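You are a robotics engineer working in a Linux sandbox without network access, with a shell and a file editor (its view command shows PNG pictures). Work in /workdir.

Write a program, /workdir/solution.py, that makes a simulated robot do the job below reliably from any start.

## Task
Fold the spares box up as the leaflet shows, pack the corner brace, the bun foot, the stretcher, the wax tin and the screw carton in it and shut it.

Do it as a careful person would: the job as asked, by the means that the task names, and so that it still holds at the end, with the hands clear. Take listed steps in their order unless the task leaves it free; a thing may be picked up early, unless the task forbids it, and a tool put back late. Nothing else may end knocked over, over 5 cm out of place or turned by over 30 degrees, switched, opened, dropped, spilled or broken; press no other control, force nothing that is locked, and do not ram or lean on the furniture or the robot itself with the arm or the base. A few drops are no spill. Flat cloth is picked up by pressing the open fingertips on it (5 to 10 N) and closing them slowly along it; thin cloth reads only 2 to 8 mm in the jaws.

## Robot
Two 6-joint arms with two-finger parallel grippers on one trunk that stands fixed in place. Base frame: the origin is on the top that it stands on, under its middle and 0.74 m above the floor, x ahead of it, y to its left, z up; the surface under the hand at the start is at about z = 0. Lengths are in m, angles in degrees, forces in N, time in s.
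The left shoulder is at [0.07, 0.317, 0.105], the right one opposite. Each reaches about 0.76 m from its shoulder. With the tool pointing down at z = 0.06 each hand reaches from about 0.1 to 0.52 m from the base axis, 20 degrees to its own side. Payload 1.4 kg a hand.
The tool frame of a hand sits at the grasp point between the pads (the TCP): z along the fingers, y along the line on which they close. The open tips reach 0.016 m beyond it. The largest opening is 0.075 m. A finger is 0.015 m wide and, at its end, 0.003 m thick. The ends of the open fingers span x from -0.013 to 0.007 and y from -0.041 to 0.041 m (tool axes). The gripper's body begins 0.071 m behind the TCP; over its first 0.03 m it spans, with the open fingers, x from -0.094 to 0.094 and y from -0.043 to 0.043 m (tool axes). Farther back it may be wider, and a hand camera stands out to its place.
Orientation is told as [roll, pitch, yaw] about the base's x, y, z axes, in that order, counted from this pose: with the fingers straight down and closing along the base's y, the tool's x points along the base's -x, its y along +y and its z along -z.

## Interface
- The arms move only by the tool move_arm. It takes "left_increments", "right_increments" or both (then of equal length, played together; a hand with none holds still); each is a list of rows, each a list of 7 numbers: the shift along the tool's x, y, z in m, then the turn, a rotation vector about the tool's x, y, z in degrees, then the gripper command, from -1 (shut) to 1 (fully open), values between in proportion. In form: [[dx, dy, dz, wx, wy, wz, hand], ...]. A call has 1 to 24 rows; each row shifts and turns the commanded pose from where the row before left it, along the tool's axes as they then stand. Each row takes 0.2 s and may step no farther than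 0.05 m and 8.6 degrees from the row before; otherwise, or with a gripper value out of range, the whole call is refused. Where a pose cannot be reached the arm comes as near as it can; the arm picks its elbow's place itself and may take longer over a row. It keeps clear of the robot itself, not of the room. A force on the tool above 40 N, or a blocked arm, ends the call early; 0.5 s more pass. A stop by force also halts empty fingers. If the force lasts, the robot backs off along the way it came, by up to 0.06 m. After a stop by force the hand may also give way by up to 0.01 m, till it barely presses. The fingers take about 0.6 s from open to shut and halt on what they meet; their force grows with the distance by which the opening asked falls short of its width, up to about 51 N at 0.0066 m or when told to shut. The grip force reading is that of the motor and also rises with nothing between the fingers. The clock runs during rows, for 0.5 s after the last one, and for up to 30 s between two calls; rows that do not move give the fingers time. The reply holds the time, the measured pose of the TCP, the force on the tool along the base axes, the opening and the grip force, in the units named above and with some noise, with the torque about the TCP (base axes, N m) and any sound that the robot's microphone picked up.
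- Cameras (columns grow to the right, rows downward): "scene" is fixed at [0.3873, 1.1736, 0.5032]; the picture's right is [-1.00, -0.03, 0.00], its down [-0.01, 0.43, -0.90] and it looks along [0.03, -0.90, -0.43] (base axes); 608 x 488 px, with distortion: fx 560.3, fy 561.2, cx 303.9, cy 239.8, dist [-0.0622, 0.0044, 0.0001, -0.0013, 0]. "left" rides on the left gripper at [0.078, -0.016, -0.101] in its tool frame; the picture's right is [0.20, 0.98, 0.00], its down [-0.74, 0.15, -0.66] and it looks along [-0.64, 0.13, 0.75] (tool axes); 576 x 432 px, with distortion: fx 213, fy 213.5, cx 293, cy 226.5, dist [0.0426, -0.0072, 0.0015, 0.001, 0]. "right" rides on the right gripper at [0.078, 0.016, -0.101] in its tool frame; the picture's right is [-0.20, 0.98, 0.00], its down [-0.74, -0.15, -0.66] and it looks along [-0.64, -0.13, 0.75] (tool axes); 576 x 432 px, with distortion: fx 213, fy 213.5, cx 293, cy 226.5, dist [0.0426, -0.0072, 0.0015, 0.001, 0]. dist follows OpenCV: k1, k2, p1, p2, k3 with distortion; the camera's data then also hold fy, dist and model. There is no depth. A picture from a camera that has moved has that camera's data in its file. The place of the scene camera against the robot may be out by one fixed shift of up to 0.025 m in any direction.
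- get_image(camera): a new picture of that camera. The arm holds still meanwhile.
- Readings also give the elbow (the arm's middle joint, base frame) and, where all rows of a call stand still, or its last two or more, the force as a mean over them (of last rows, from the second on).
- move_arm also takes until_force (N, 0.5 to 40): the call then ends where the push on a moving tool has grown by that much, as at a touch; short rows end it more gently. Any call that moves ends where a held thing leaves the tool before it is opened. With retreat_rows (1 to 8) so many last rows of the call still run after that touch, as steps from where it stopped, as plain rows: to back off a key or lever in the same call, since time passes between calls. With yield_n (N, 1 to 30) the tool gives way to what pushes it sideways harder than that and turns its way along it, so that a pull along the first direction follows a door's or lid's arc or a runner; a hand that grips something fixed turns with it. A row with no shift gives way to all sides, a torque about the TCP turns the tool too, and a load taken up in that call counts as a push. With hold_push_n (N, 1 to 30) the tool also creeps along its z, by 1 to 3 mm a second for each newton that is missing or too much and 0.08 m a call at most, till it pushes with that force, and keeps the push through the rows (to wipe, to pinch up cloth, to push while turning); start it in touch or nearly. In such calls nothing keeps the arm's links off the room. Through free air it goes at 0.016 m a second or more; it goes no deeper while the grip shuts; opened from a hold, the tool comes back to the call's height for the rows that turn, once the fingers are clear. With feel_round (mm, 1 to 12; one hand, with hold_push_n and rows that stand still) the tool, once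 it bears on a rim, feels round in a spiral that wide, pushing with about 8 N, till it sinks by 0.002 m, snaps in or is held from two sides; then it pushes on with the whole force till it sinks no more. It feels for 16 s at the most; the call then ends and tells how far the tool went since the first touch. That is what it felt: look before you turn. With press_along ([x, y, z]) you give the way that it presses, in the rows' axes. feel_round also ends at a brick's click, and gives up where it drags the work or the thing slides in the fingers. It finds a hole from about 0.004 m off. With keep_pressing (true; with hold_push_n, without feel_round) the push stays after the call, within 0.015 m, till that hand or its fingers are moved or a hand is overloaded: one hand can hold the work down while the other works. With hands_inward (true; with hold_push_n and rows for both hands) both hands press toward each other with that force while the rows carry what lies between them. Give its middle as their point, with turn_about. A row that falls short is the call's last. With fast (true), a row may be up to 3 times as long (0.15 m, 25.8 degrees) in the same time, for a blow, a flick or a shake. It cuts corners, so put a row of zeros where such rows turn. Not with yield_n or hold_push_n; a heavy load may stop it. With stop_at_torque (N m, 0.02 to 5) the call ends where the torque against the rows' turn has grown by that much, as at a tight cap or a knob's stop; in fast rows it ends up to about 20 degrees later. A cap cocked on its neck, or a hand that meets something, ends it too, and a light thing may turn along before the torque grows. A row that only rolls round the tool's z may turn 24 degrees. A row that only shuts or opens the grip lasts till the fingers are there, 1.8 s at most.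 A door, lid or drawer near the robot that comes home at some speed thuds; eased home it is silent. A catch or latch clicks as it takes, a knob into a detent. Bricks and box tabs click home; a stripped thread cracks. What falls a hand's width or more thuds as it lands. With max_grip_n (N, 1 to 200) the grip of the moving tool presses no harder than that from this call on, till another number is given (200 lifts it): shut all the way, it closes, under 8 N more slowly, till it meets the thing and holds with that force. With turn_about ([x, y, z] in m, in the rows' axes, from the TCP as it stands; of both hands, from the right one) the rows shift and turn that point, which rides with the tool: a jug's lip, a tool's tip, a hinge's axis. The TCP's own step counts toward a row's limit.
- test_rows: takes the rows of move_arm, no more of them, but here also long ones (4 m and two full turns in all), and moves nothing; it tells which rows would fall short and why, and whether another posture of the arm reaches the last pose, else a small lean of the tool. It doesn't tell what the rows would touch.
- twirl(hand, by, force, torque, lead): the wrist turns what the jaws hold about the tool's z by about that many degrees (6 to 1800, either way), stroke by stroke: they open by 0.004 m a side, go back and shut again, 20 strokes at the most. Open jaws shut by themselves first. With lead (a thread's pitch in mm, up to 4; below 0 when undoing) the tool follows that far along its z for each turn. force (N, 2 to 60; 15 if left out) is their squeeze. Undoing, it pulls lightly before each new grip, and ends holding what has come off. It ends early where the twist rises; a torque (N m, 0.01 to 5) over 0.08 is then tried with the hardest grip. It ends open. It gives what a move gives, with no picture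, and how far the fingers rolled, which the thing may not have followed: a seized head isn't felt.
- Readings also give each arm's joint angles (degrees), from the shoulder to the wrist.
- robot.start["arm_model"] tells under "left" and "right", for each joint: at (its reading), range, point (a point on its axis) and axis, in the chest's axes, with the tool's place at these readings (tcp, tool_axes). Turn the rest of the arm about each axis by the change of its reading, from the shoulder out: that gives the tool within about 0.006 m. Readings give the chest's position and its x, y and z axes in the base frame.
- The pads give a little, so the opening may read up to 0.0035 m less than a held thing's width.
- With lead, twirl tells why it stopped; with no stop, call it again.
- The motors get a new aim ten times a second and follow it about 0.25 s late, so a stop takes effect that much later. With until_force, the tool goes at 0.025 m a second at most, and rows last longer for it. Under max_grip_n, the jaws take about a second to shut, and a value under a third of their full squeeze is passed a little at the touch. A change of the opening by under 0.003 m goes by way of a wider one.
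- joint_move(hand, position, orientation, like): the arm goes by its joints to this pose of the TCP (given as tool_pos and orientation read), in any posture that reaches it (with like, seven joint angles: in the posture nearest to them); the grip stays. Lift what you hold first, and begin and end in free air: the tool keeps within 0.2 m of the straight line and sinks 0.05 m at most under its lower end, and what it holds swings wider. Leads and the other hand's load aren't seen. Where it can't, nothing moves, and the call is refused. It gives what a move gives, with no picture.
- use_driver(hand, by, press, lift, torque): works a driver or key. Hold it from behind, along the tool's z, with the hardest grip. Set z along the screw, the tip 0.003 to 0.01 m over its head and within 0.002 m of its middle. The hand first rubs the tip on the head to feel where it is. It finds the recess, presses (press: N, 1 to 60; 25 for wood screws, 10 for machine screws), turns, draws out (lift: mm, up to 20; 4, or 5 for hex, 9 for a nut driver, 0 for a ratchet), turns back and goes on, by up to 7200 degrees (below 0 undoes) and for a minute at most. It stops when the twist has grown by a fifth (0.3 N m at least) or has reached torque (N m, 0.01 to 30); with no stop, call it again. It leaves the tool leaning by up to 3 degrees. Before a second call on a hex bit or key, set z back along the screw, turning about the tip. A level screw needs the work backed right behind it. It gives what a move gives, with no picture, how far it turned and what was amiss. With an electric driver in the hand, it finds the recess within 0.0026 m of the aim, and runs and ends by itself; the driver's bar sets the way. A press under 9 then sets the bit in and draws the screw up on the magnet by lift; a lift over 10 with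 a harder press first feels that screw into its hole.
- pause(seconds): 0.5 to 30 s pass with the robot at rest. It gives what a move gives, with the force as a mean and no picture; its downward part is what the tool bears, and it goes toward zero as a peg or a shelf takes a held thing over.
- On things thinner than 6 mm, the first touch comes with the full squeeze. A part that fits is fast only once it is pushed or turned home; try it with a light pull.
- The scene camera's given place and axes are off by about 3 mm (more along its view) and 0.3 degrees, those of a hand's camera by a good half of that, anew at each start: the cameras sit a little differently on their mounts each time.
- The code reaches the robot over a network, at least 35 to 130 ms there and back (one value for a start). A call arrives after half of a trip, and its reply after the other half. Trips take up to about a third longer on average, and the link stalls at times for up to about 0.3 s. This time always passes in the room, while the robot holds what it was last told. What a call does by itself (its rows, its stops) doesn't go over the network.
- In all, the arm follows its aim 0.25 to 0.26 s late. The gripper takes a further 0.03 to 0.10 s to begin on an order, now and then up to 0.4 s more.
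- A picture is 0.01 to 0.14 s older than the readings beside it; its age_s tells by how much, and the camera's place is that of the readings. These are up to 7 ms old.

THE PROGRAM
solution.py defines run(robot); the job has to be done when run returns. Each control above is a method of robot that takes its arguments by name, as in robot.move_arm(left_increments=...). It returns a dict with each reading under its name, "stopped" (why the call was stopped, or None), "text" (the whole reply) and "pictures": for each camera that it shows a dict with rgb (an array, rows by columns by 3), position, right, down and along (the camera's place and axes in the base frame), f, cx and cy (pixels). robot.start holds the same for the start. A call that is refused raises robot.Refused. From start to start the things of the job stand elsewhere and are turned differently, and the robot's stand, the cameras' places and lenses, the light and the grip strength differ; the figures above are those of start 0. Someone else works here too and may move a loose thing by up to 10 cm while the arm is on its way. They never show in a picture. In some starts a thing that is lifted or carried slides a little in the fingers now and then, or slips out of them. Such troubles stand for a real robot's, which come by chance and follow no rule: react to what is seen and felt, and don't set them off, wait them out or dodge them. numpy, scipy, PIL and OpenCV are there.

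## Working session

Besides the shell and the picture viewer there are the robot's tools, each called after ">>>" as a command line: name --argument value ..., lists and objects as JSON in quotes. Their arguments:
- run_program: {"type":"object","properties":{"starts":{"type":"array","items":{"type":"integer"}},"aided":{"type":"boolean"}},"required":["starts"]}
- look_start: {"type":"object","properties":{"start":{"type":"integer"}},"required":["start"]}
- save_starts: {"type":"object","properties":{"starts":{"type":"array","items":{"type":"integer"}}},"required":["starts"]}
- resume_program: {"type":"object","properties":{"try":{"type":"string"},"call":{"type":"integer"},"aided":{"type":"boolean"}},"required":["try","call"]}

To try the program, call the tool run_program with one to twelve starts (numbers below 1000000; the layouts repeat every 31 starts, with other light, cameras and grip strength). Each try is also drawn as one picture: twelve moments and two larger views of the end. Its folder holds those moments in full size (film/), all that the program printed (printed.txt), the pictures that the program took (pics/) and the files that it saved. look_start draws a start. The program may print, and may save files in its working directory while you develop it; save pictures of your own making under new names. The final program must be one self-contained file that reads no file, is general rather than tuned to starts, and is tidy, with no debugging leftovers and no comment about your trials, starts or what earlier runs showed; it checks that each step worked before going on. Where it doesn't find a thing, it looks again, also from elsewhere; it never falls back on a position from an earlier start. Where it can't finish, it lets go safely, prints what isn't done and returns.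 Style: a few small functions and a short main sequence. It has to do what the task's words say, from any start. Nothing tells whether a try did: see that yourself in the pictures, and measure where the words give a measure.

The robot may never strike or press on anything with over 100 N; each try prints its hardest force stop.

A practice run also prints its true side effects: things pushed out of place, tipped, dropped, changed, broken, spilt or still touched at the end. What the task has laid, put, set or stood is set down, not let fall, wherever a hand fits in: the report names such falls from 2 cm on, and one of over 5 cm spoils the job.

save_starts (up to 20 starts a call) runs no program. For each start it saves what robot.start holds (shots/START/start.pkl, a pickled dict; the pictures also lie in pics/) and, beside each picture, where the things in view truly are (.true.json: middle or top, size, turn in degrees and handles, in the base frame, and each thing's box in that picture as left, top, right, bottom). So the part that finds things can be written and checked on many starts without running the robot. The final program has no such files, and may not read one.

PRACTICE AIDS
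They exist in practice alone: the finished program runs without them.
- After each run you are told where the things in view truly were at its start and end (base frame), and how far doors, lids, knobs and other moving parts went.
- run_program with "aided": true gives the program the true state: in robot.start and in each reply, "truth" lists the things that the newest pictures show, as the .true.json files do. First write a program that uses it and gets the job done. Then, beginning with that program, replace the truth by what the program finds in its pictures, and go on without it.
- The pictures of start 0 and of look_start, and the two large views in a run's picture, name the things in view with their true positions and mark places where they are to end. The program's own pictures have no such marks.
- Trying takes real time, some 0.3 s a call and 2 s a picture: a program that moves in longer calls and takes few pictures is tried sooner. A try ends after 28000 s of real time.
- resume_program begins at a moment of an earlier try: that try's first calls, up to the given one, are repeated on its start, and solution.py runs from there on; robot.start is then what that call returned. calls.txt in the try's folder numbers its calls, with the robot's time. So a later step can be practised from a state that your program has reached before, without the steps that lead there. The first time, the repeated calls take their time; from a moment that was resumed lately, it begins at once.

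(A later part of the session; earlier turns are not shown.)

```bash
cd /workdir; cat src/30_room.py
```

```text
# ---------------------------------------------------------------- what stands on the bench

Solid = namedtuple("Solid", "colour size rounding corners")


def prism(colour, outline, height):
    corners = np.array([(x * way, y, z) for x, y in outline for way in (1, -1) for z in (0, height)], float)
    return Solid(colour, np.ptp(corners, axis=0), 0, corners)


def disc(colour, *rings):
    angles = np.arange(0, 360, 30)
    corners = np.vstack([vector(r * cos(angles), r * sin(angles), z) for r, z in rings])
    return Solid(colour, np.ptp(corners, axis=0), max(rings)[0], corners)


SOLIDS = {"stretcher": prism("wood", [(80, -10.5), (80, 10.5)], 21),
          "corner brace": prism("wood", [(42, -18), (7, 18)], 31),
          "screw carton": prism("carton", [(31, -20), (31, 20)], 26),
          "bun foot": disc("wood", (18, 0), (26, 8), (26, 14), (17, 28)),
          "wax tin": disc("yellow", (26, 0), (26, 21)),
          "tape measure": prism("green", [(35, -35), (35, 35)], 38)}
LEAFLET, LEAFLET_SLOPE = np.array([420, 297, 150]), 62.6
BENCH = flat(60, 300, -49)  # x runs across the bench, from its front edge to the wall
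BENCH_DEPTH = 640

# Balls that cover a hand (x, y, z, radius, jaw that they ride on) and its arm (link, x, z, radius).
FINGER_BALLS = [(x, y * jaw, z, r, jaw) for jaw in (1, -1) for x, y, z, r in
                [(0, 1, -4, 4), (-5, 3, -18, 6), (0, 6, -35, 7), (-25, 6, -35, 7), (-3, 11, -62, 11), (-48, 11, -62, 11)]]
HAND_BALLS = np.array(FINGER_BALLS + [(x, y, -100, 17, 0) for x in (-8, -44, -80) for y in (-30, 30)]
                      + [(-44, 0, -145, 32, 0), (-44, 0, -184, 35, 0), (30, 0, -138, 14, 0), (78, 16, -119, 20, 0)], float)
ARM_BALLS = [(3, -40, 74, 36), (3, 0, 0, 40), (2, -15, 190, 35), (2, -30, 130, 35), (2, -45, 70, 35), (2, -30, 5, 65),
             (1, 0, 180, 45), (1, 0, 100, 45)]
RADII = np.r_[HAND_BALLS[:, 3], [ball[3] for ball in ARM_BALLS]]


def to_block(points, T, size, rounding=0):
    """Distance from a block whose middle is at T."""
    beyond = np.abs((points - place(T)) @ T[:3, :3]) - size / 2 + (rounding, rounding, 0)
    across = norm(np.maximum(beyond[..., :2], 0), axis=-1) + np.minimum(beyond[..., :2].max(-1), 0) - rounding
    above = beyond[..., 2]
    return np.hypot(np.maximum(across, 0), np.maximum(above, 0)) + np.minimum(np.maximum(across, above), 0)


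def to_solid(points, name, T):
    if name == "leaflet":
        return to_block(points, T @ spin(X, LEAFLET_SLOPE) @ shift(0, LEAFLET[1] / 2, -LEAFLET[2] / 2), LEAFLET)
    solid = SOLIDS[name]
    return to_block(points, T @ shift(z=solid.size[2] / 2), solid.size, solid.rounding)


def to_mast(points):
    return np.minimum(to_segment(points, 0 * Z, 50 * Z) - 50, to_segment(points, 50 * Z, vector(-50, 0, 500)) - 28)


def hand_balls(width):
    return HAND_BALLS[:, :3] + np.multiply.outer(np.multiply(width, 0.5), HAND_BALLS[:, 4:] * Y)


def balls(hand, q, width):
    """Where the balls that cover the hand and its arm are."""
    frames = links(hand, q)
    arm = [apply(frames[link], [(x, 0, z)]) for link, x, z, _ in ARM_BALLS]
    return np.concatenate([apply(frames[-1], hand_balls(width) * (1, -1 if hand == LEFT else 1, 1))] + arm, axis=-2)


def own_room(hand, q, width):
    """Room that an arm has to its joints' limits, to itself and to the mast, at these readings of its joints."""
    centres, count = as_read(hand, balls(hand, q, width)), len(HAND_BALLS)
    shoulder, elbow = (as_read(hand, place(T)[..., None, :]) for T in links(hand, q)[1:3])
    itself = np.minimum(to_segment(centres, FOOT[hand], FOOT[hand] + 105 * Z) - 65, to_segment(centres, shoulder, elbow) - 52)
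    limits = 3 * np.minimum((q - JOINT_RANGE[0]) * (1, 1, 0.4, 1, 1, 1), JOINT_RANGE[1] - q)
    return np.min([limits.min(-1), (itself - RADII)[..., :count].min(-1), (to_mast(centres) - RADII).min(-1) - 6], axis=0)


def as_read(hand, points):
    """Where the robot, which keeps its parts apart by its readings, believes points of an arm to be."""
    return apply(shift(*FOOT[hand]) @ inv(STAND[hand]), points)


def gap_between(centres, others):
    radii = RADII + 5 + 10 * (np.arange(len(RADII)) >= len(HAND_BALLS))
    squares = dot(centres, centres)[..., :, None] + dot(others, others)[..., None, :] - 2 * centres @ np.swapaxes(others, -1, -2)
    return ((np.sqrt(np.abs(squares)) - radii).min(-1) - radii).min(-1)


class Scene:
    """What is known of the box and the other things."""

    def __init__(self):
        self.box, self.angles, self.places = None, {}, {}

    def distance(self, points, ignoring=()):
        """Distance of points from all that isn't named."""
        found = [to_solid(points, name, T) for name, T in self.places.items() if name not in ignoring]
        if self.box is not None and "box" not in ignoring:
            found.append(cKDTree(apply(self.box, rim(self.angles, 8))).query(points, distance_upper_bound=60)[0] - CARD)
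        return np.min(found + [to_mast(points), BENCH_DEPTH - (points - place(BENCH)) @ BENCH[:3, 0]], axis=0)

    def room(self, centres, ignoring=()):
        """Room around an arm's balls; the fingers may touch the bench if that is named."""
        first = len(FINGER_BALLS) if "bench" in ignoring else 0
        return np.minimum((self.distance(centres, ignoring) - RADII).min(-1), (centres[..., 2] - RADII)[..., first:].min(-1))


def route(start, goal, room, wanted, spread):
    """Points on a way from start to goal, by a detour if need be, where room(points) is as wanted or as at the ends."""
    part = np.linspace(0, 1, 20)[:, None]
    random = np.random.default_rng(0)
    ends = room(np.array([start, goal])) - 2
    for scale, share in ((0, 1), (0.3, 1), (0.6, 1), (0.4, 0.7), (0.7, 0.7), (0.5, 0.5), (1, 0.5), (1.5, 0.5), (1.2, 0.4)):
        aside = random.normal(size=(2, 120 if scale else 1, 1, len(start))) * spread * scale
        corners = [start, 0.8 * start + 0.2 * goal + aside[0], 0.2 * start + 0.8 * goal + (aside[0] + aside[1]) / 2, goal]
        ways = np.concatenate([a + (b - a) * part for a, b in zip(corners, corners[1:])], axis=1)
        needed = np.minimum(*(end + 10 * norm((ways - p) / spread, axis=-1) for end, p in zip(ends, (start, goal))))
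        clear = ways[(room(ways) >= np.minimum(needed, wanted * share)).all(1)]
        if len(clear):
            return min(clear, key=lambda way: norm(np.diff(way, axis=0) / spread, axis=1).sum())
    raise Snag("there is no clear way")
```

```bash
cd /workdir; cat src/40_arms.py
```

```text
# ---------------------------------------------------------------- moving the arms

Step = namedtuple("Step", "pose width load", defaults=[np.zeros(6)])
PARKED = {LEFT: np.array([70.0, -3, 78, 70, 0, 0]), RIGHT: np.array([32.0, -20, 85, 75, 0, 0])}
FULL_GRIP = 200


class Slipped(Snag):
    """What the hand held has left it."""


def exerting(T, width, *pushes, moment=(0, 0, 0)):
    """A step that exerts a moment and forces, each given with the point where it acts."""
    force = sum((np.array(f, float) for f, _ in pushes), np.zeros(3))
    moment = sum((np.cross(p - place(T), f) for f, p in pushes), np.array(moment, float))
    return Step(T, width, np.r_[force @ T[:3, :3], moment @ T[:3, :3]])


def moved(T, steps):
    return [step._replace(pose=T @ step.pose) for step in steps]


def bearable(hand, q, bent):
    """How many times as far the joints could give way before the robot takes its arm to be blocked."""
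    behind = norm(place(links(hand, q + bent)[-1]) - place(links(hand, q)[-1]), axis=-1)
    return 1 / np.maximum(behind / 106, np.abs(bent).max(-1) / 14 + 0.01)


class Arms:
    """Moves the hands by true poses, and has them push by aiming beyond what they touch."""

    def __init__(self, robot):
        self.robot, self.reply = robot, robot.start
        self.error = {hand: np.zeros(6) for hand in FOOT}
        self.command = {hand: self.read(hand) for hand in FOOT}
        self.step = {hand: Step(self.pose(hand), self.width(hand)) for hand in FOOT}
        self.rests, self.heard = dict.fromkeys(FOOT, 0), ""

    def read(self, hand):
        T = shift(*np.multiply(self.reply[hand + "_tool_pos"], 1000))
        T[:3, :3] = Rotation.from_euler("xyz", self.reply[hand + "_orientation"], degrees=True).as_matrix()
        return STAND[hand] @ shift(*-FOOT[hand]) @ T @ DOWN

    def angles(self, hand):
        q = joints(hand, self.read(hand) @ inv(TCP))
        return q + sag(hand, q) + self.error[hand]

    def pose(self, hand):
        return links(hand, self.angles(hand))[-1]

    def width(self, hand):
        return self.reply[hand + "_width"] * 1000

    def correct(self, hand, stand, error):
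        """Take note of where the arm truly stands and how far its joints are from their readings."""
        q = joints(hand, self.step[hand].pose) + error - self.error[hand]
        self.command[hand], STAND[hand] = stand @ inv(STAND[hand]) @ self.command[hand], stand
        self.error[hand], self.step[hand] = error, self.step[hand]._replace(pose=links(hand, q)[-1])

    def aim(self, hand, step):
        q = joints(hand, step.pose)
        bent = give(hand, q, step.load)
        q = q + bent * min(bearable(hand, q, bent), 1) - sag(hand, q) - self.error[hand]
        return links(hand, np.clip(q, *JOINT_RANGE))[-1] @ TCP

    def send(self, hand, aims, carrying, options):
        """Go through pairs of a commanded pose and an opening, a row for each unless it is too far."""
        while aims:
            poses, rows, goals = [self.command[hand]], [], []
            while len(rows) < 24 and sum(goals) < len(aims):
                T, width = aims[sum(goals)]
                count = rows_needed(poses[-1], T, 46, 8)
                poses.append(between(poses[-1], T, 1 / count))
                change = inv(poses[-2]) @ poses[-1]
                rows.append(np.r_[place(change) / 1000, rotation(change), np.clip(width / 37.5 - 1, -1, 1)].tolist())
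                goals.append(count == 1)
            self.reply = self.robot.move_arm(**{hand + "_increments": rows}, **options)
            self.heard += " ".join(re.findall("heard:.*", self.reply["text"]))
            early = re.search(r"(?:out of reach|stopped in).*?row (\d+)", self.reply["text"])
            done = min(int(early[1]), len(rows)) if early else len(rows)
            self.command[hand], aims = poses[done], aims[max(sum(goals[:done]), 1):]
            if early or self.reply["stopped"]:
                self.interrupted(hand, carrying)

    def interrupted(self, hand, carrying):
        """Give up the move, unless it was only card that eased off the fingers."""
        why, other = self.reply["stopped"] or "out of reach", OTHER[hand]
        for each in FOOT if self.reply["stopped"] else [hand]:
            if self.reply["stopped"] or not self.step[hand].load.any():
                self.command[each] = between(self.read(each), self.command[each], 0.07)
            self.rests[each] = 0
        if "held thing" in why and not carrying:
            if self.step[other].load.any():
                self.move(other, self.step[other])
            return
        self.step[hand] = Step(self.pose(hand), self.step[hand].width)
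        if "held thing" in why:
            raise Slipped("it slipped from the fingers")
        raise Snag(f"the {hand} arm fell short ({why.split(';')[0]})")

    def settle(self, hand):
        """With the hand at rest in free air, its reading tells where a stop has left the commanded pose."""
        self.rests[hand] += 1
        self.command[hand] = between(self.command[hand], self.read(hand), 1 / self.rests[hand])

    def move(self, hand, *steps, pace=20, rows=1, hold=0, grip=None, carrying=False):
        """Go straight from step to step, by at most pace mm a row, and stay at the last for hold rows."""
        aims = []
        for step in steps:
            last, self.step[hand] = self.step[hand], step
            count = max(rows, rows_needed(last.pose, step.pose, pace, 7.5))
            for part in np.arange(1, count + 1) / count:
                width, load = (a + (b - a) * part for a, b in zip(last[1:], step[1:]))
                aims.append((self.aim(hand, Step(between(last.pose, step.pose, part), width, load)), width))
        self.send(hand, aims + aims[-1:] * hold, carrying, {"max_grip_n": grip} if grip else {})

    def set_jaws(self, hand, width, grip=FULL_GRIP):
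        self.move(hand, self.step[hand]._replace(width=width), grip=grip)
        return self.width(hand)


def free_room(job, hand, q, width, ignoring=()):
    """Room around an arm at these joint angles, with the other one where it is."""
    arms, other = job.arms, OTHER[hand]
    centres, read = balls(hand, q, width), q - arms.error[hand]
    aimed = balls(other, joints(other, arms.command[other] @ inv(TCP)), arms.width(other))
    return np.min([own_room(hand, read, width), job.scene.room(centres, ignoring),
                   gap_between(centres, balls(other, arms.angles(other), arms.width(other))) + 5,
                   gap_between(as_read(hand, balls(hand, read, width)), as_read(other, aimed))], axis=0)


def travel(job, hand, T, width, cargo=None):
    """Take a hand through free air to a pose; cargo is the corners of what it holds, in its frame."""
    def room(q):
        found = free_room(job, hand, q, max(width, job.arms.width(hand)))
        if cargo is None:
            return found
        corners = apply(links(hand, q)[-1], cargo)
        return np.minimum(found, np.minimum(job.scene.distance(corners), corners[..., 2]).min(-1))

    if job.arms.step[hand].load.any():
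        here = Step(job.arms.pose(hand), job.arms.step[hand].width)
        job.arms.move(hand, here, *moved(shift(z=22), [here]), rows=5)
    way = route(joints(hand, job.arms.step[hand].pose), joints(hand, T), room, 28, np.array([15, 20, 25, 20, 15, 25]))
    gone = np.r_[0, np.cumsum(norm(np.diff(way, axis=0) * (1.2, 1.2, 1, 1, 0.8, 0.6), axis=1))]
    marks = np.linspace(0, gone[-1], int(gone[-1] / (4.5 if cargo is None else 3)) + 2)[1:]
    poses = links(hand, vector(*(np.interp(marks, gone, column) for column in way.T)))[-1]
    job.arms.move(hand, *(Step(pose, width) for pose in poses), pace=46, hold=2, carrying=cargo is not None)
    job.arms.settle(hand)


def park(job, hand):
    if norm(job.arms.angles(hand) - PARKED[hand]) > 8:
        travel(job, hand, links(hand, PARKED[hand])[-1], 0)


def let_go(job):
    """Ease off both hands, open them a little and lift them clear."""
    arms = job.arms
    for hand in FOOT:
        with suppress(Snag):
            arms.move(hand, Step(arms.pose(hand), arms.step[hand].width), rows=5)
    for hand in FOOT:
        T = arms.pose(hand)
        if T[2, 3] < 100:
            with suppress(Snag):
                width = arms.set_jaws(hand, min(75, arms.width(hand) + 20))
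                ups = np.r_[shift(z=115 - T[2, 3]) @ T @ spin(Y, -np.arange(0, 40, 5)), T @ shift(z=[-60, -25])]
                room = free_room(job, hand, joints(hand, ups), width, ["box"])
                arms.move(hand, Step(ups[np.argmax(np.minimum(room, 5))], width), pace=8)
```

```bash
cd /workdir; cat src/50_see.py src/55_look.py
```

```text
# ---------------------------------------------------------------- pictures

def ramp(value, low, high):
    return np.clip((value - low) / (high - low), 0, 1)


# How much a pixel has each colour, from how much lighter, redder and yellower than the bench it is.
COLOURS = {"card": lambda light, red, yellow: ramp(red + yellow, 0.08, 0.34) * ramp(np.abs(red - 0.66 * yellow), 0.14, 0.08),
           "wood": lambda light, red, yellow: ramp(red - 0.66 * yellow, 0.04, 0.13) * ramp(red, 0.08, 0.2),
           "yellow": lambda light, red, yellow: ramp(yellow - 1.5 * red, 0.1, 0.3) * ramp(red - 0.09 * yellow, -0.01, 0.02),
           "green": lambda light, red, yellow: ramp(yellow - 1.5 * red, 0.15, 0.45) * ramp(red - 0.09 * yellow, 0.02, -0.01),
           "paper": lambda light, red, yellow: ramp(light, 0.2, 0.45) * ramp(red + yellow, 0.25, 0.15),
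           "carton": lambda light, red, yellow: np.maximum(COLOURS["paper"](light + 0.1, red, yellow), ramp(red + yellow, -0.1, -0.3))}


class View:
    """A picture, with its lens, its camera's pose and the part of it that the robot hides."""

    def __init__(self, picture, camera):
        self.camera, self.dist = camera, np.array(picture.get("dist", np.zeros(5)), float)
        self.lens = np.array([[picture["f"], 0, picture["cx"] - 0.5], [0, picture.get("fy", picture["f"]), picture["cy"] - 0.5], [0, 0, 1]])
        self.pose = shift(*np.multiply(picture["position"], 1000))
        self.pose[:3, :3] = Rotation.from_matrix(np.column_stack([picture[k] for k in ("right", "down", "along")])).as_matrix()
        r, g, b = cv2.split(np.log(cv2.GaussianBlur(np.asarray(picture["rgb"], np.float32), (0, 0), 0.7) + 8))
        self.tones = np.array([g, r - g, g - b])
        self.shown = np.ones(g.shape, np.float32)

    def project(self, points, pose=None):
        """The pixels of points, far outside the picture where the lens can't see them; and pixels to a mm there."""
        pose = self.pose if pose is None else pose
        seen = (points - place(pose)) @ pose[:3, :3]
        depth = np.maximum(seen[..., 2], norm(seen[..., :2], axis=-1) / 4 + 0.1)
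        x, y = seen[..., 0] / depth, seen[..., 1] / depth
        k1, k2, p1, p2, k3 = self.dist
        r2 = np.minimum(x * x + y * y, 3.2)
        scale = 1 + r2 * (k1 + r2 * (k2 + r2 * k3))
        u, v = x * scale + 2 * p1 * x * y + p2 * (r2 + 2 * x * x), y * scale + p1 * (r2 + 2 * y * y) + 2 * p2 * x * y
        return vector(u, v) * self.lens.diagonal()[:2] + self.lens[:2, 2], self.lens[0, 0] / depth

    def on_level(self, pixels, z):
        """The points at height z that these pixels show."""
        x, y = cv2.undistortPoints(np.reshape(pixels, (-1, 1, 2)).astype(float), self.lens, self.dist)[:, 0].T
        rays = vector(x, y, 1) @ self.pose[:3, :3].T
        return place(self.pose) + rays * (z - self.pose[2, 3]) / np.minimum(rays[:, 2:], -1e-3)

    def blot(self, mask, corners):
        """Clear the part of a mask that a convex body covers."""
        hull = cv2.convexHull(self.project(corners)[0].round().astype(np.int32))
        cv2.fillConvexPoly(mask, hull, 0)

    def colour(self, name):
        return COLOURS[name](*self.tones).astype(np.float32)


def sample(image, pixels):
    rows = pixels.reshape(-1, pixels.shape[-2], 2).astype(np.float32)
    return cv2.remap(image, rows, None, cv2.INTER_LINEAR).reshape(pixels.shape[:-1])


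class Eyes:
    """Takes pictures, and knows how the cameras sit and how they show the grey of the bench."""

    def __init__(self, robot):
        self.robot, self.grey, self.given = robot, {}, {}
        for hand in FOOT:
            tool = shift(*np.multiply(robot.start[hand + "_tool_pos"], 1000))
            tool[:3, :3] = Rotation.from_matrix(np.transpose(robot.start["arm_model"][hand]["tool_axes"])).as_matrix()
            self.given[hand] = TCP @ inv(tool) @ View(robot.start["pictures"][hand], hand).pose
        self.mount = dict(self.given)

    def picture(self, job, camera):
        view = View(self.robot.get_image(camera=camera)["pictures"][camera], camera)
        if camera in FOOT:
            q = joints(camera, STAND[camera] @ shift(*-FOOT[camera]) @ view.pose @ inv(self.given[camera]))
            view.joints = q + sag(camera, q)
            view.pose = links(camera, view.joints + job.arms.error[camera])[-1] @ self.mount[camera]
        for hand in FOOT:
            self.hide_arm(view, hand, job.arms.angles(hand), job.arms.width(hand))
        self.balance(view)
        return view

    def hide_arm(self, view, hand, q, width):
        own = len(HAND_BALLS) + 2 if hand == view.camera else 0
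        centres = np.vstack([balls(hand, q, width)[own:], apply(STAND[hand], np.outer((30, 90, 150), Z))])
        pixels, scales = view.project(centres)
        for pixel, radius in zip(pixels.astype(int).tolist(), scales * (np.r_[RADII[own:], 45, 45, 45] + 8)):
            cv2.circle(view.shown, pixel, int(min(radius, 250)), 0, -1)
        if own:
            T = view.pose @ inv(self.mount[hand])
            finger = np.vstack([vector(*grid((8, -8), (-1.5, 5), 2)), vector(*grid((9, -72), (-3, 29), -74))]) + Y * width / 2
            for part in (finger, finger * (1, -1, 1), vector(*grid((9, -96), np.array([1, -1]) * max(52, width / 2 + 30), (-72, -150)))):
                view.blot(view.shown, apply(T, part))

    def balance(self, view):
        """Make the picture's tones relative to the bench's."""
        pixels = view.project(apply(BENCH, vector(*grid(np.arange(0, 360, 12), np.arange(-550, 650, 12), 0))))[0]
        tones = np.array([sample(tone, pixels) for tone in view.tones]).T
        grey = (sample(view.shown, pixels) == 1) & (np.abs(tones[:, 1:].sum(1)) < 0.2) & (tones[:, 0] > 4.2)
        known = self.grey.setdefault(view.camera, [])
        if grey.sum() > 60:
            known.append(np.median(tones[grey], axis=0))
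        view.tones -= np.median(known or [(4.7, 0, 0)], axis=0).astype(np.float32)[:, None, None]


def search(score, guesses, reaches, arm):
    """The best of the guesses (x, y, heading), refined at ever shorter reach, and its score; arm is the thing's radius."""
    random = np.random.default_rng(0)
    for reach in reaches:
        scores = np.concatenate([score(flat(*guesses[k:k + 1000].T), reach) for k in range(0, len(guesses), 1000)])
        best = guesses[np.argsort(-scores)[:8]]
        guesses = np.vstack([best, best.repeat(25, 0) + random.normal(size=(200, 3)) * reach * (0.6, 0.6, 35 / arm)])
    return flat(*best[0]), scores.max()


def guesses_near(T, distance, turn, count=200):
    spread = np.random.default_rng(1).uniform(-1, 1, (count, 3)) * (distance, distance, turn)
    return vector(T[0, 3], T[1, 3], heading(T)) + np.vstack([np.zeros(3), spread])


# ---------------------------------------------------------------- finding the box

def depth_inside(name, points):
    """How far points of the flat blank lie inside a panel's outline."""
    corners = PANELS[name].corners
    inward = np.cross(Z, np.roll(corners, -1, 0) - corners)
    inward /= norm(inward, axis=1)[:, None]
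    return (points @ inward.T - dot(corners, inward)).min(-1)


def panel_edges(name):
    """Points on a panel's free edges and on its own crease, the way along them, and which are on the crease."""
    points, along, side = along_outline(PANELS[name].corners, 6)
    crease = (side == len(PANELS[name].corners) - 1) & (name != "floor")
    joined = np.max([depth_inside(other, points + np.cross(along, Z) * 0.3) for other in PANELS], axis=0) > 0
    return [each[crease | ~joined] for each in (points + Z * CARD / 2, along, crease)]


EDGES = {name: panel_edges(name) for name in PANELS}


def box_edges(angles):
    """Points on the box's edges, points a mm along them and points a mm outside; and which of them make a line."""
    points, sharp = [], []
    shape = np.broadcast(0, *angles.values()).shape
    for name, (on, along, crease) in EDGES.items():
        T = np.broadcast_to(folded(name, angles), shape + (4, 4))
        points.append([apply(T, on + offset) for offset in (0, along, np.cross(along, Z))])
        sharp.append(~crease | (np.broadcast_to(angles.get(name, 0), shape)[..., None] > 40))
    return *np.concatenate(points, axis=-2), np.concatenate(sharp, axis=-1)


def unhidden(points, eye, angles):
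    """Which points no panel hides from the eye, all in the box's frame."""
    clear = True
    for name in PANELS:
        T = shift(z=-CARD / 2) @ inv(folded(name, angles))
        a, b = apply(T, points), apply(T, [eye])
        part = a[..., 2] / (a[..., 2] - b[..., 2] + 1e-9)
        clear = clear & ~((part > 0.02) & (part < 1) & (depth_inside(name, a + (b - a) * part[..., None]) > -1.5))
    return clear


def across(view, on, along, outside, pose=None):
    """Pixels of points on edges, the outward way across the edges in the picture, and pixels to a mm."""
    pixels, scale = view.project(on, pose)
    way = (view.project(along, pose)[0] - pixels)[..., ::-1] * (1, -1)
    way /= norm(way, axis=-1, keepdims=True) + 1e-9
    return pixels, way * np.sign(dot(view.project(outside, pose)[0] - pixels, way))[..., None], scale


def edge_match(view, box, angles, thin=1):
    """A function that tells, for poses of the box, how well each of its edge points shows, and if it should."""
    *points, sharp = box_edges(angles)
    sharp = (sharp & unhidden(points[0], place(inv(box) @ view.pose), angles))[..., ::thin]
    card = view.colour("card")

    def match(boxes, reach):
        pixels, way, scale = across(view, *(apply(boxes, each[..., ::thin, :]) for each in points))
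        way = way * np.maximum(reach * scale, 1.3)[..., None]
        (card_in, light_in, shown_in), (card_out, light_out, shown_out) = (
            [sample(image, side) for image in (card, view.tones[0], view.shown)] for side in (pixels - way, pixels + way))
        shading = card_in * card_out * ramp(np.abs(light_in - light_out), 0.03, 0.3) * (reach < 6)
        shown = sharp * shown_in * shown_out
        return (card_in - card_out + 0.7 * shading) * shown, shown

    return match


def fit_box(views, box, angles, guesses, reaches):
    """The pose of the box, and the share of its edges that show where they should."""
    matches = [edge_match(view, box, angles, 1 + len(guesses) // 2000) for view in views]
    box, _ = search(lambda boxes, reach: sum(match(boxes, reach)[0].sum(-1) for match in matches), guesses, reaches, 170)
    found, shown = np.sum([np.sum(match(box, 3), axis=1) for match in matches], axis=0)
    return box, found / (shown + 10)


def fit_angle(view, box, angles, name):
    """The angle of a crease."""
    trials = np.arange(-4, 125, 0.5)
    match = edge_match(view, box, {**angles, name: trials})
    scores = sum((found - 0.1 * shown).sum(-1) for found, shown in (match(box, 1.5), match(box, 3)))
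    return trials[np.argmax(np.convolve(np.pad(scores, 2, "edge"), np.ones(5), "valid"))]


def flat_outline():
    """Points on the top edge of the flat blank where it borders on the bench, as box_edges gives them."""
    on, along, outside, sharp = box_edges({})
    free = sharp & (np.max([depth_inside(name, on + 7 * (outside - on)) for name in PANELS], axis=0) < -3)
    free &= ~((on[:, 1] > 190) & (np.abs(np.abs(on[:, 0]) - 56) < 20))  # the tabs
    return np.array([on, along, outside])[:, free] + Z * CARD / 2


def find_outline(view, pose, outline, reach):
    """The points of the blank's outline that show within reach pixels of their place, their pixels and the way across."""
    pixels, way, _ = across(view, *outline, pose)
    steps = np.arange(-reach - 2, reach + 2.1, 0.5)
    lines = pixels[:, None] + way[:, None] * steps[:, None]
    profile = sample(view.colour("card") if reach > 4 else view.tones.sum(0), lines)
    drop = profile[:, :-4] - profile[:, 4:]
    peak = np.maximum(drop - 0.7 * drop.max(1, keepdims=True), 0) * (np.abs(np.arange(drop.shape[1]) - drop.argmax(1)[:, None]) < 4)
    offset = peak @ steps[2:-2] / (peak.sum(1) + 1e-9)
    good = (drop.max(1) > 0.12) & (np.abs(offset) < reach) & (sample(view.shown, lines).min(1) == 1)
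    return good, (pixels + way * offset[:, None])[good], way[good]


def calibrate(job, views):
    """Fit the blank's pose and each arm's joint errors, camera mount and stand to the blank's outline."""
    eyes, box, outline = job.eyes, job.scene.box, flat_outline()
    of_arm = [0.5, 0.5, 0.5, 3, 2, 4, 1.5, 1.5, 1.5, 0.15, 0.15, 0.15, 12, 4, 1.5, 0.3, 0.4]
    doubt = np.r_[30, 30, 5, of_arm * 2, np.tile([0.1, 0.05, 0.05, 0.05, 0.05, 0.08], len(views))]
    found = np.zeros(len(doubt))

    def arm(hand, x):
        return motion(FOOT[hand] + x[12:15], (x[15], x[16] - 0.9, 0)), x[:6], eyes.given[hand] @ motion(x[6:9], x[9:12])

    def poses(view, x):
        stand, error, mount = arm(view.camera, x[3:20])
        return stand @ inv(STAND[view.camera]) @ links(view.camera, view.joints + error + x[20:])[-1] @ mount, box @ flat(*x[:3])

    parts = [np.r_[:3, np.arange(3, 20) + 17 * (view.camera == RIGHT), 37 + 6 * k:43 + 6 * k] for k, view in enumerate(views)]
    for reach in (60, 50, 40, 32, 25, 20, 14, 10, 6, 4, 3, 3):
        stiff, misses = np.diag(doubt ** -2.0), []
        pull = stiff @ found
        for view, part in zip(views, parts):
            camera, blank_pose = poses(view, found[part])
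            good, pixels, way = find_outline(view, camera, apply(blank_pose, outline), reach)
            miss = np.array([dot(view.project(apply(B, outline[0, good]), C)[0] - pixels, way)
                             for C, B in (poses(view, x) for x in found[part] + 1e-4 * np.eye(27, 26, -1))])
            slope, weight = (miss[1:] - miss[0]) / 1e-4, 1 / (max(0.45, reach / 8) ** 2 + miss[0] ** 2)
            stiff[np.ix_(part, part)] += slope * weight @ slope.T
            pull[part] += slope * weight @ miss[0]
            misses += [np.median(np.abs(miss[0])) if good.sum() > 20 else reach]
        found -= np.linalg.solve(stiff, pull)
    if np.percentile(misses, 80) > 0.4:
        raise Snag("the blank's outline doesn't fit the pictures")
    for view, part in zip(views, parts):
        view.pose, job.scene.box = poses(view, found[part])
    for hand, x in zip(FOOT, found[3:37].reshape(2, 17)):
        stand, error, eyes.mount[hand] = arm(hand, x)
        job.arms.correct(hand, stand, error)


# ---------------------------------------------------------------- finding the other things

def looks(name):
    """A thing's colour and the corners of the part of it that has that colour."""
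    if name == "leaflet":
        return "paper", apply(spin(X, LEAFLET_SLOPE), vector(*grid((-0.5, 0.5), (0, 1), 0)) * LEAFLET)
    colour, size, _, corners = SOLIDS[name]
    if colour in ("carton", "yellow"):
        corners = corners[corners[:, 2] == size[2]]
    return colour, corners * {"stretcher": (0.85, 0.95, 1), "tape measure": (0.9, 0.9, 1)}.get(name, 1)


def silhouette_match(view, colour, shown, corners, reach):
    """For convex bodies, how much more of a colour lies just inside their outline than outside, and how much shows."""
    pixels, scale = view.project(corners)
    ways = vector(cos(np.arange(0, 360, 15)), sin(np.arange(0, 360, 15)))
    hull = np.take_along_axis(pixels, np.argmax(pixels @ ways.T, axis=1)[..., None], axis=1)
    sides = np.roll(hull, -1, 1) - hull
    length = norm(sides, axis=-1) + 1e-6
    out = sides[..., ::-1] * (1, -1) / length[..., None] * np.maximum(reach * scale.mean(1), 1.2)[:, None, None]
    found = visible = 0
    for part in (0.1, 0.3, 0.5, 0.7, 0.9):
        inner, outer = hull + part * sides - out, hull + part * sides + out
        weight = sample(shown, inner) * sample(shown, outer) * length / length.sum(1, keepdims=True) / 5
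        found, visible = found + dot(sample(colour, inner) - sample(colour, outer), weight), visible + weight.sum(1)
    return np.array([found, visible])


def blob_guesses(view, colour, level):
    """A guess at every heading for each patch of a colour on the bench."""
    _, _, stats, centres = cv2.connectedComponentsWithStats(cv2.morphologyEx(np.uint8(colour > 0.5), cv2.MORPH_CLOSE, np.ones((3, 3))))
    points = view.on_level(centres, level)
    across_bench = apply(inv(BENCH), points)[:, 0]
    area = stats[:, cv2.CC_STAT_AREA] / view.project(points)[1] ** 2
    points = points[(area > 250) & (area < 15000) & (across_bench > -30) & (across_bench < BENCH_DEPTH) & (norm(points, axis=1) < 1150)]
    return [guesses_near(shift(*point), 22, 180, 400) for point in points]


def fit_thing(scene, name, views, guesses=None, reaches=(7, 5, 3, 2, 1.2, 1)):
    """The pose of a thing that fits the pictures best, and how well (0 to 1)."""
    colour_name, corners = looks(name)
    images = []
    for view in views:
        shown = view.shown.copy()
        for other, T in scene.places.items():
            if other != name and looks(other)[0] in ("paper", colour_name):
                view.blot(shown, apply(T, looks(other)[1]))
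        images.append((view, view.colour(colour_name), shown))
    if guesses is None:
        guesses = [each for view, colour, shown in images for each in blob_guesses(view, colour * shown, corners[:, 2].mean())]
        if not guesses:
            return None, 0
        guesses = np.vstack(guesses)[::1 + len(guesses) // 15]

    def score(poses, reach):
        found, visible = sum(silhouette_match(*each, apply(poses, corners), reach) for each in images)
        return found / np.maximum(visible + 0.1, 0.8)

    T, _ = search(score, guesses, reaches, norm(corners[:, :2], axis=1).max())
    return T, score(T[None], max(3, reaches[-1]))[0]


# ---------------------------------------------------------------- looking

SEEN = 0.5


def viewpoints(job, hand, target, distance, spread=1.0):
    """Hand poses with room around them whose camera has a point in plain sight; and how steeply each looks down."""
    turn, lean, tilt, ahead, aside, farther = np.random.default_rng(0).uniform(-1, 1, (6, 700))
    outward = target - FOOT[hand]
    T = spin(Z, atan(outward[1], outward[0]) + 70 * spread * turn) @ spin(X, 25 * spread * lean) @ hand_down(0, 22 + 42 * tilt)
    seen = shift(*place(job.eyes.mount[hand])) @ spin(Y, 7 * ahead - 17) @ spin(X, 10 * aside) @ shift(z=distance * (1 + 0.2 * spread * farther))
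    T = shift(*(target - place(T @ seen)).T) @ T
    room = free_room(job, hand, joints(hand, T), 0)
    T, seen = (each[room > np.clip(room.max() - 15, 18, 30)] for each in (T, seen))
    if not len(T):
        raise Snag("there is nowhere to look from")
    return T, -(T @ seen)[:, 2, 2]


def look_at(job, hand, target, distance=250):
    poses, steep = viewpoints(job, hand, target, distance)
    way = norm(joints(hand, poses) - job.arms.angles(hand), axis=1)
    travel(job, hand, poses[np.argmax(steep - way / 600)], 0)
    return job.eyes.picture(job, hand)


def look_all_round(job, hand, target, count):
    """Pictures of a point from postures as different as can be."""
    poses, steep = viewpoints(job, hand, target, 290, 1.3)
    poses = poses[steep > min(0.6, np.median(steep))]
    q = joints(hand, poses) / (15, 15, 20, 25, 20, 45)
    chosen = [int(np.argmin(norm(joints(hand, poses) - job.arms.angles(hand), axis=1)))]
    while len(chosen) < count:
        chosen.append(int(np.argmax(norm(q[:, None] - q[chosen], axis=-1).min(1))))
    views = []
    while chosen:
        here = chosen.pop(0)
        travel(job, hand, poses[here], 0)
        views.append(job.eyes.picture(job, hand))
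        chosen.sort(key=lambda k: norm(q[k] - q[here]))
    return views


def survey(job):
    """Find the blank and the leaflet, learn the arms' errors from the blank, and find the loose things."""
    scene = job.scene
    overview = job.eyes.picture(job, "scene")
    scene.places["leaflet"], _ = fit_thing(scene, "leaflet", [overview], guesses_near(on_bench((400, 200, -90)), 220, 30, 20000), (16, 12, 8, 5, 4))
    scene.box, _ = fit_box([overview], on_bench(HOME), {}, guesses_near(on_bench(HOME), 200, 90, 9000), (25, 18, 12, 8, 5, 3))
    views = []
    for hand, target in ((LEFT, shift(0, -50)), (RIGHT, shift(0, -190))):
        park(job, OTHER[hand])
        views += look_all_round(job, hand, place(scene.box @ target), 14)
    calibrate(job, views)
    scene.places["leaflet"], _ = fit_thing(scene, "leaflet", views, guesses_near(scene.places["leaflet"], 30, 4), (16, 10, 6, 4, 3))
    for name in ("tape measure", "wax tin", "screw carton", "stretcher", "bun foot", "corner brace"):
        hunt(job, name, views)
    find_spare(job, "tape measure", RIGHT)


def hunt(job, name, views):
    """Find a thing in these pictures, or else look for it all over the bench."""
    spots = [(RIGHT, 380, -200), (RIGHT, 520, -150), (RIGHT, 380, -400), (RIGHT, 230, -150),
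             (LEFT, 150, 480), (LEFT, 400, 500), (LEFT, 200, 680), (LEFT, 200, 230), (LEFT, 200, 0)]
    if SOLIDS[name].colour == "wood":
        spots = spots[4:] + spots[:4]
    while True:
        T, score = fit_thing(job.scene, name, views[::-1][:24])
        if score > SEEN:
            job.scene.places[name] = T
            return
        if not spots:
            raise Snag(f"the {name} is nowhere to be seen")
        hand, *spot = spots.pop(0)
        park(job, OTHER[hand])
        views.append(look_at(job, hand, place(on_bench((*spot, 0))), 300))


def check_spare(job, hand, name):
    """Look whether a spare is still where it was, and just where."""
    T, score = fit_thing(job.scene, name, [job.eyes.picture(job, hand)], guesses_near(job.scene.places[name], 8, 8), (4, 2, 1.2, 1))
    if score < 0.25:
        raise Snag(f"the {name} has moved")


def find_spare(job, name, hand):
    """Take a close look at a spare, wherever it has got to."""
    places = job.scene.places
    for _ in range(3):
        before = places[name]
        view = look_at(job, hand, place(before), 200)
        T, score = fit_thing(job.scene, name, [view], guesses_near(before, 25, 180, 1500))
        if score > SEEN:
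            places[name] = T
            return
        hunt(job, name, [view])
    raise Snag(f"the {name} can't be made out")


def check_box(job, hand):
    scene = job.scene
    box, score = fit_box([job.eyes.picture(job, hand)], scene.box, scene.angles, guesses_near(scene.box, 8, 2), (5, 3, 2, 1, 0.7))
    if score < 0.15:
        raise Snag("the box has moved")
    scene.box = box


def inspect(job, hand, crease=None):
    """Look at the box from above for its pose, and for the angle of a crease."""
    scene = job.scene
    target = folded(crease, scene.angles) @ PANELS[crease].crease if crease else shift(0, -40)
    view = look_at(job, hand, place(scene.box @ target) * 0.75 + place(scene.box @ shift(0, -80)) * 0.25, 220 if crease else 300)
    box, score = fit_box([view], scene.box, scene.angles, guesses_near(scene.box, 25, 6), (12, 8, 5, 3, 2, 1))
    if score < 0.3:
        box, score = fit_box([view], scene.box, scene.angles, guesses_near(scene.box, 130, 45, 5000), (25, 18, 12, 8, 5, 3, 2, 1))
    if score < 0.3:
        raise Snag("the box can't be made out")
    scene.box = box
    if crease:
        scene.angles[crease] = fit_angle(view, box, scene.angles, crease)


def look_again(job):
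    if job.arms.error[LEFT].any():
        park(job, RIGHT)
        inspect(job, LEFT)
```

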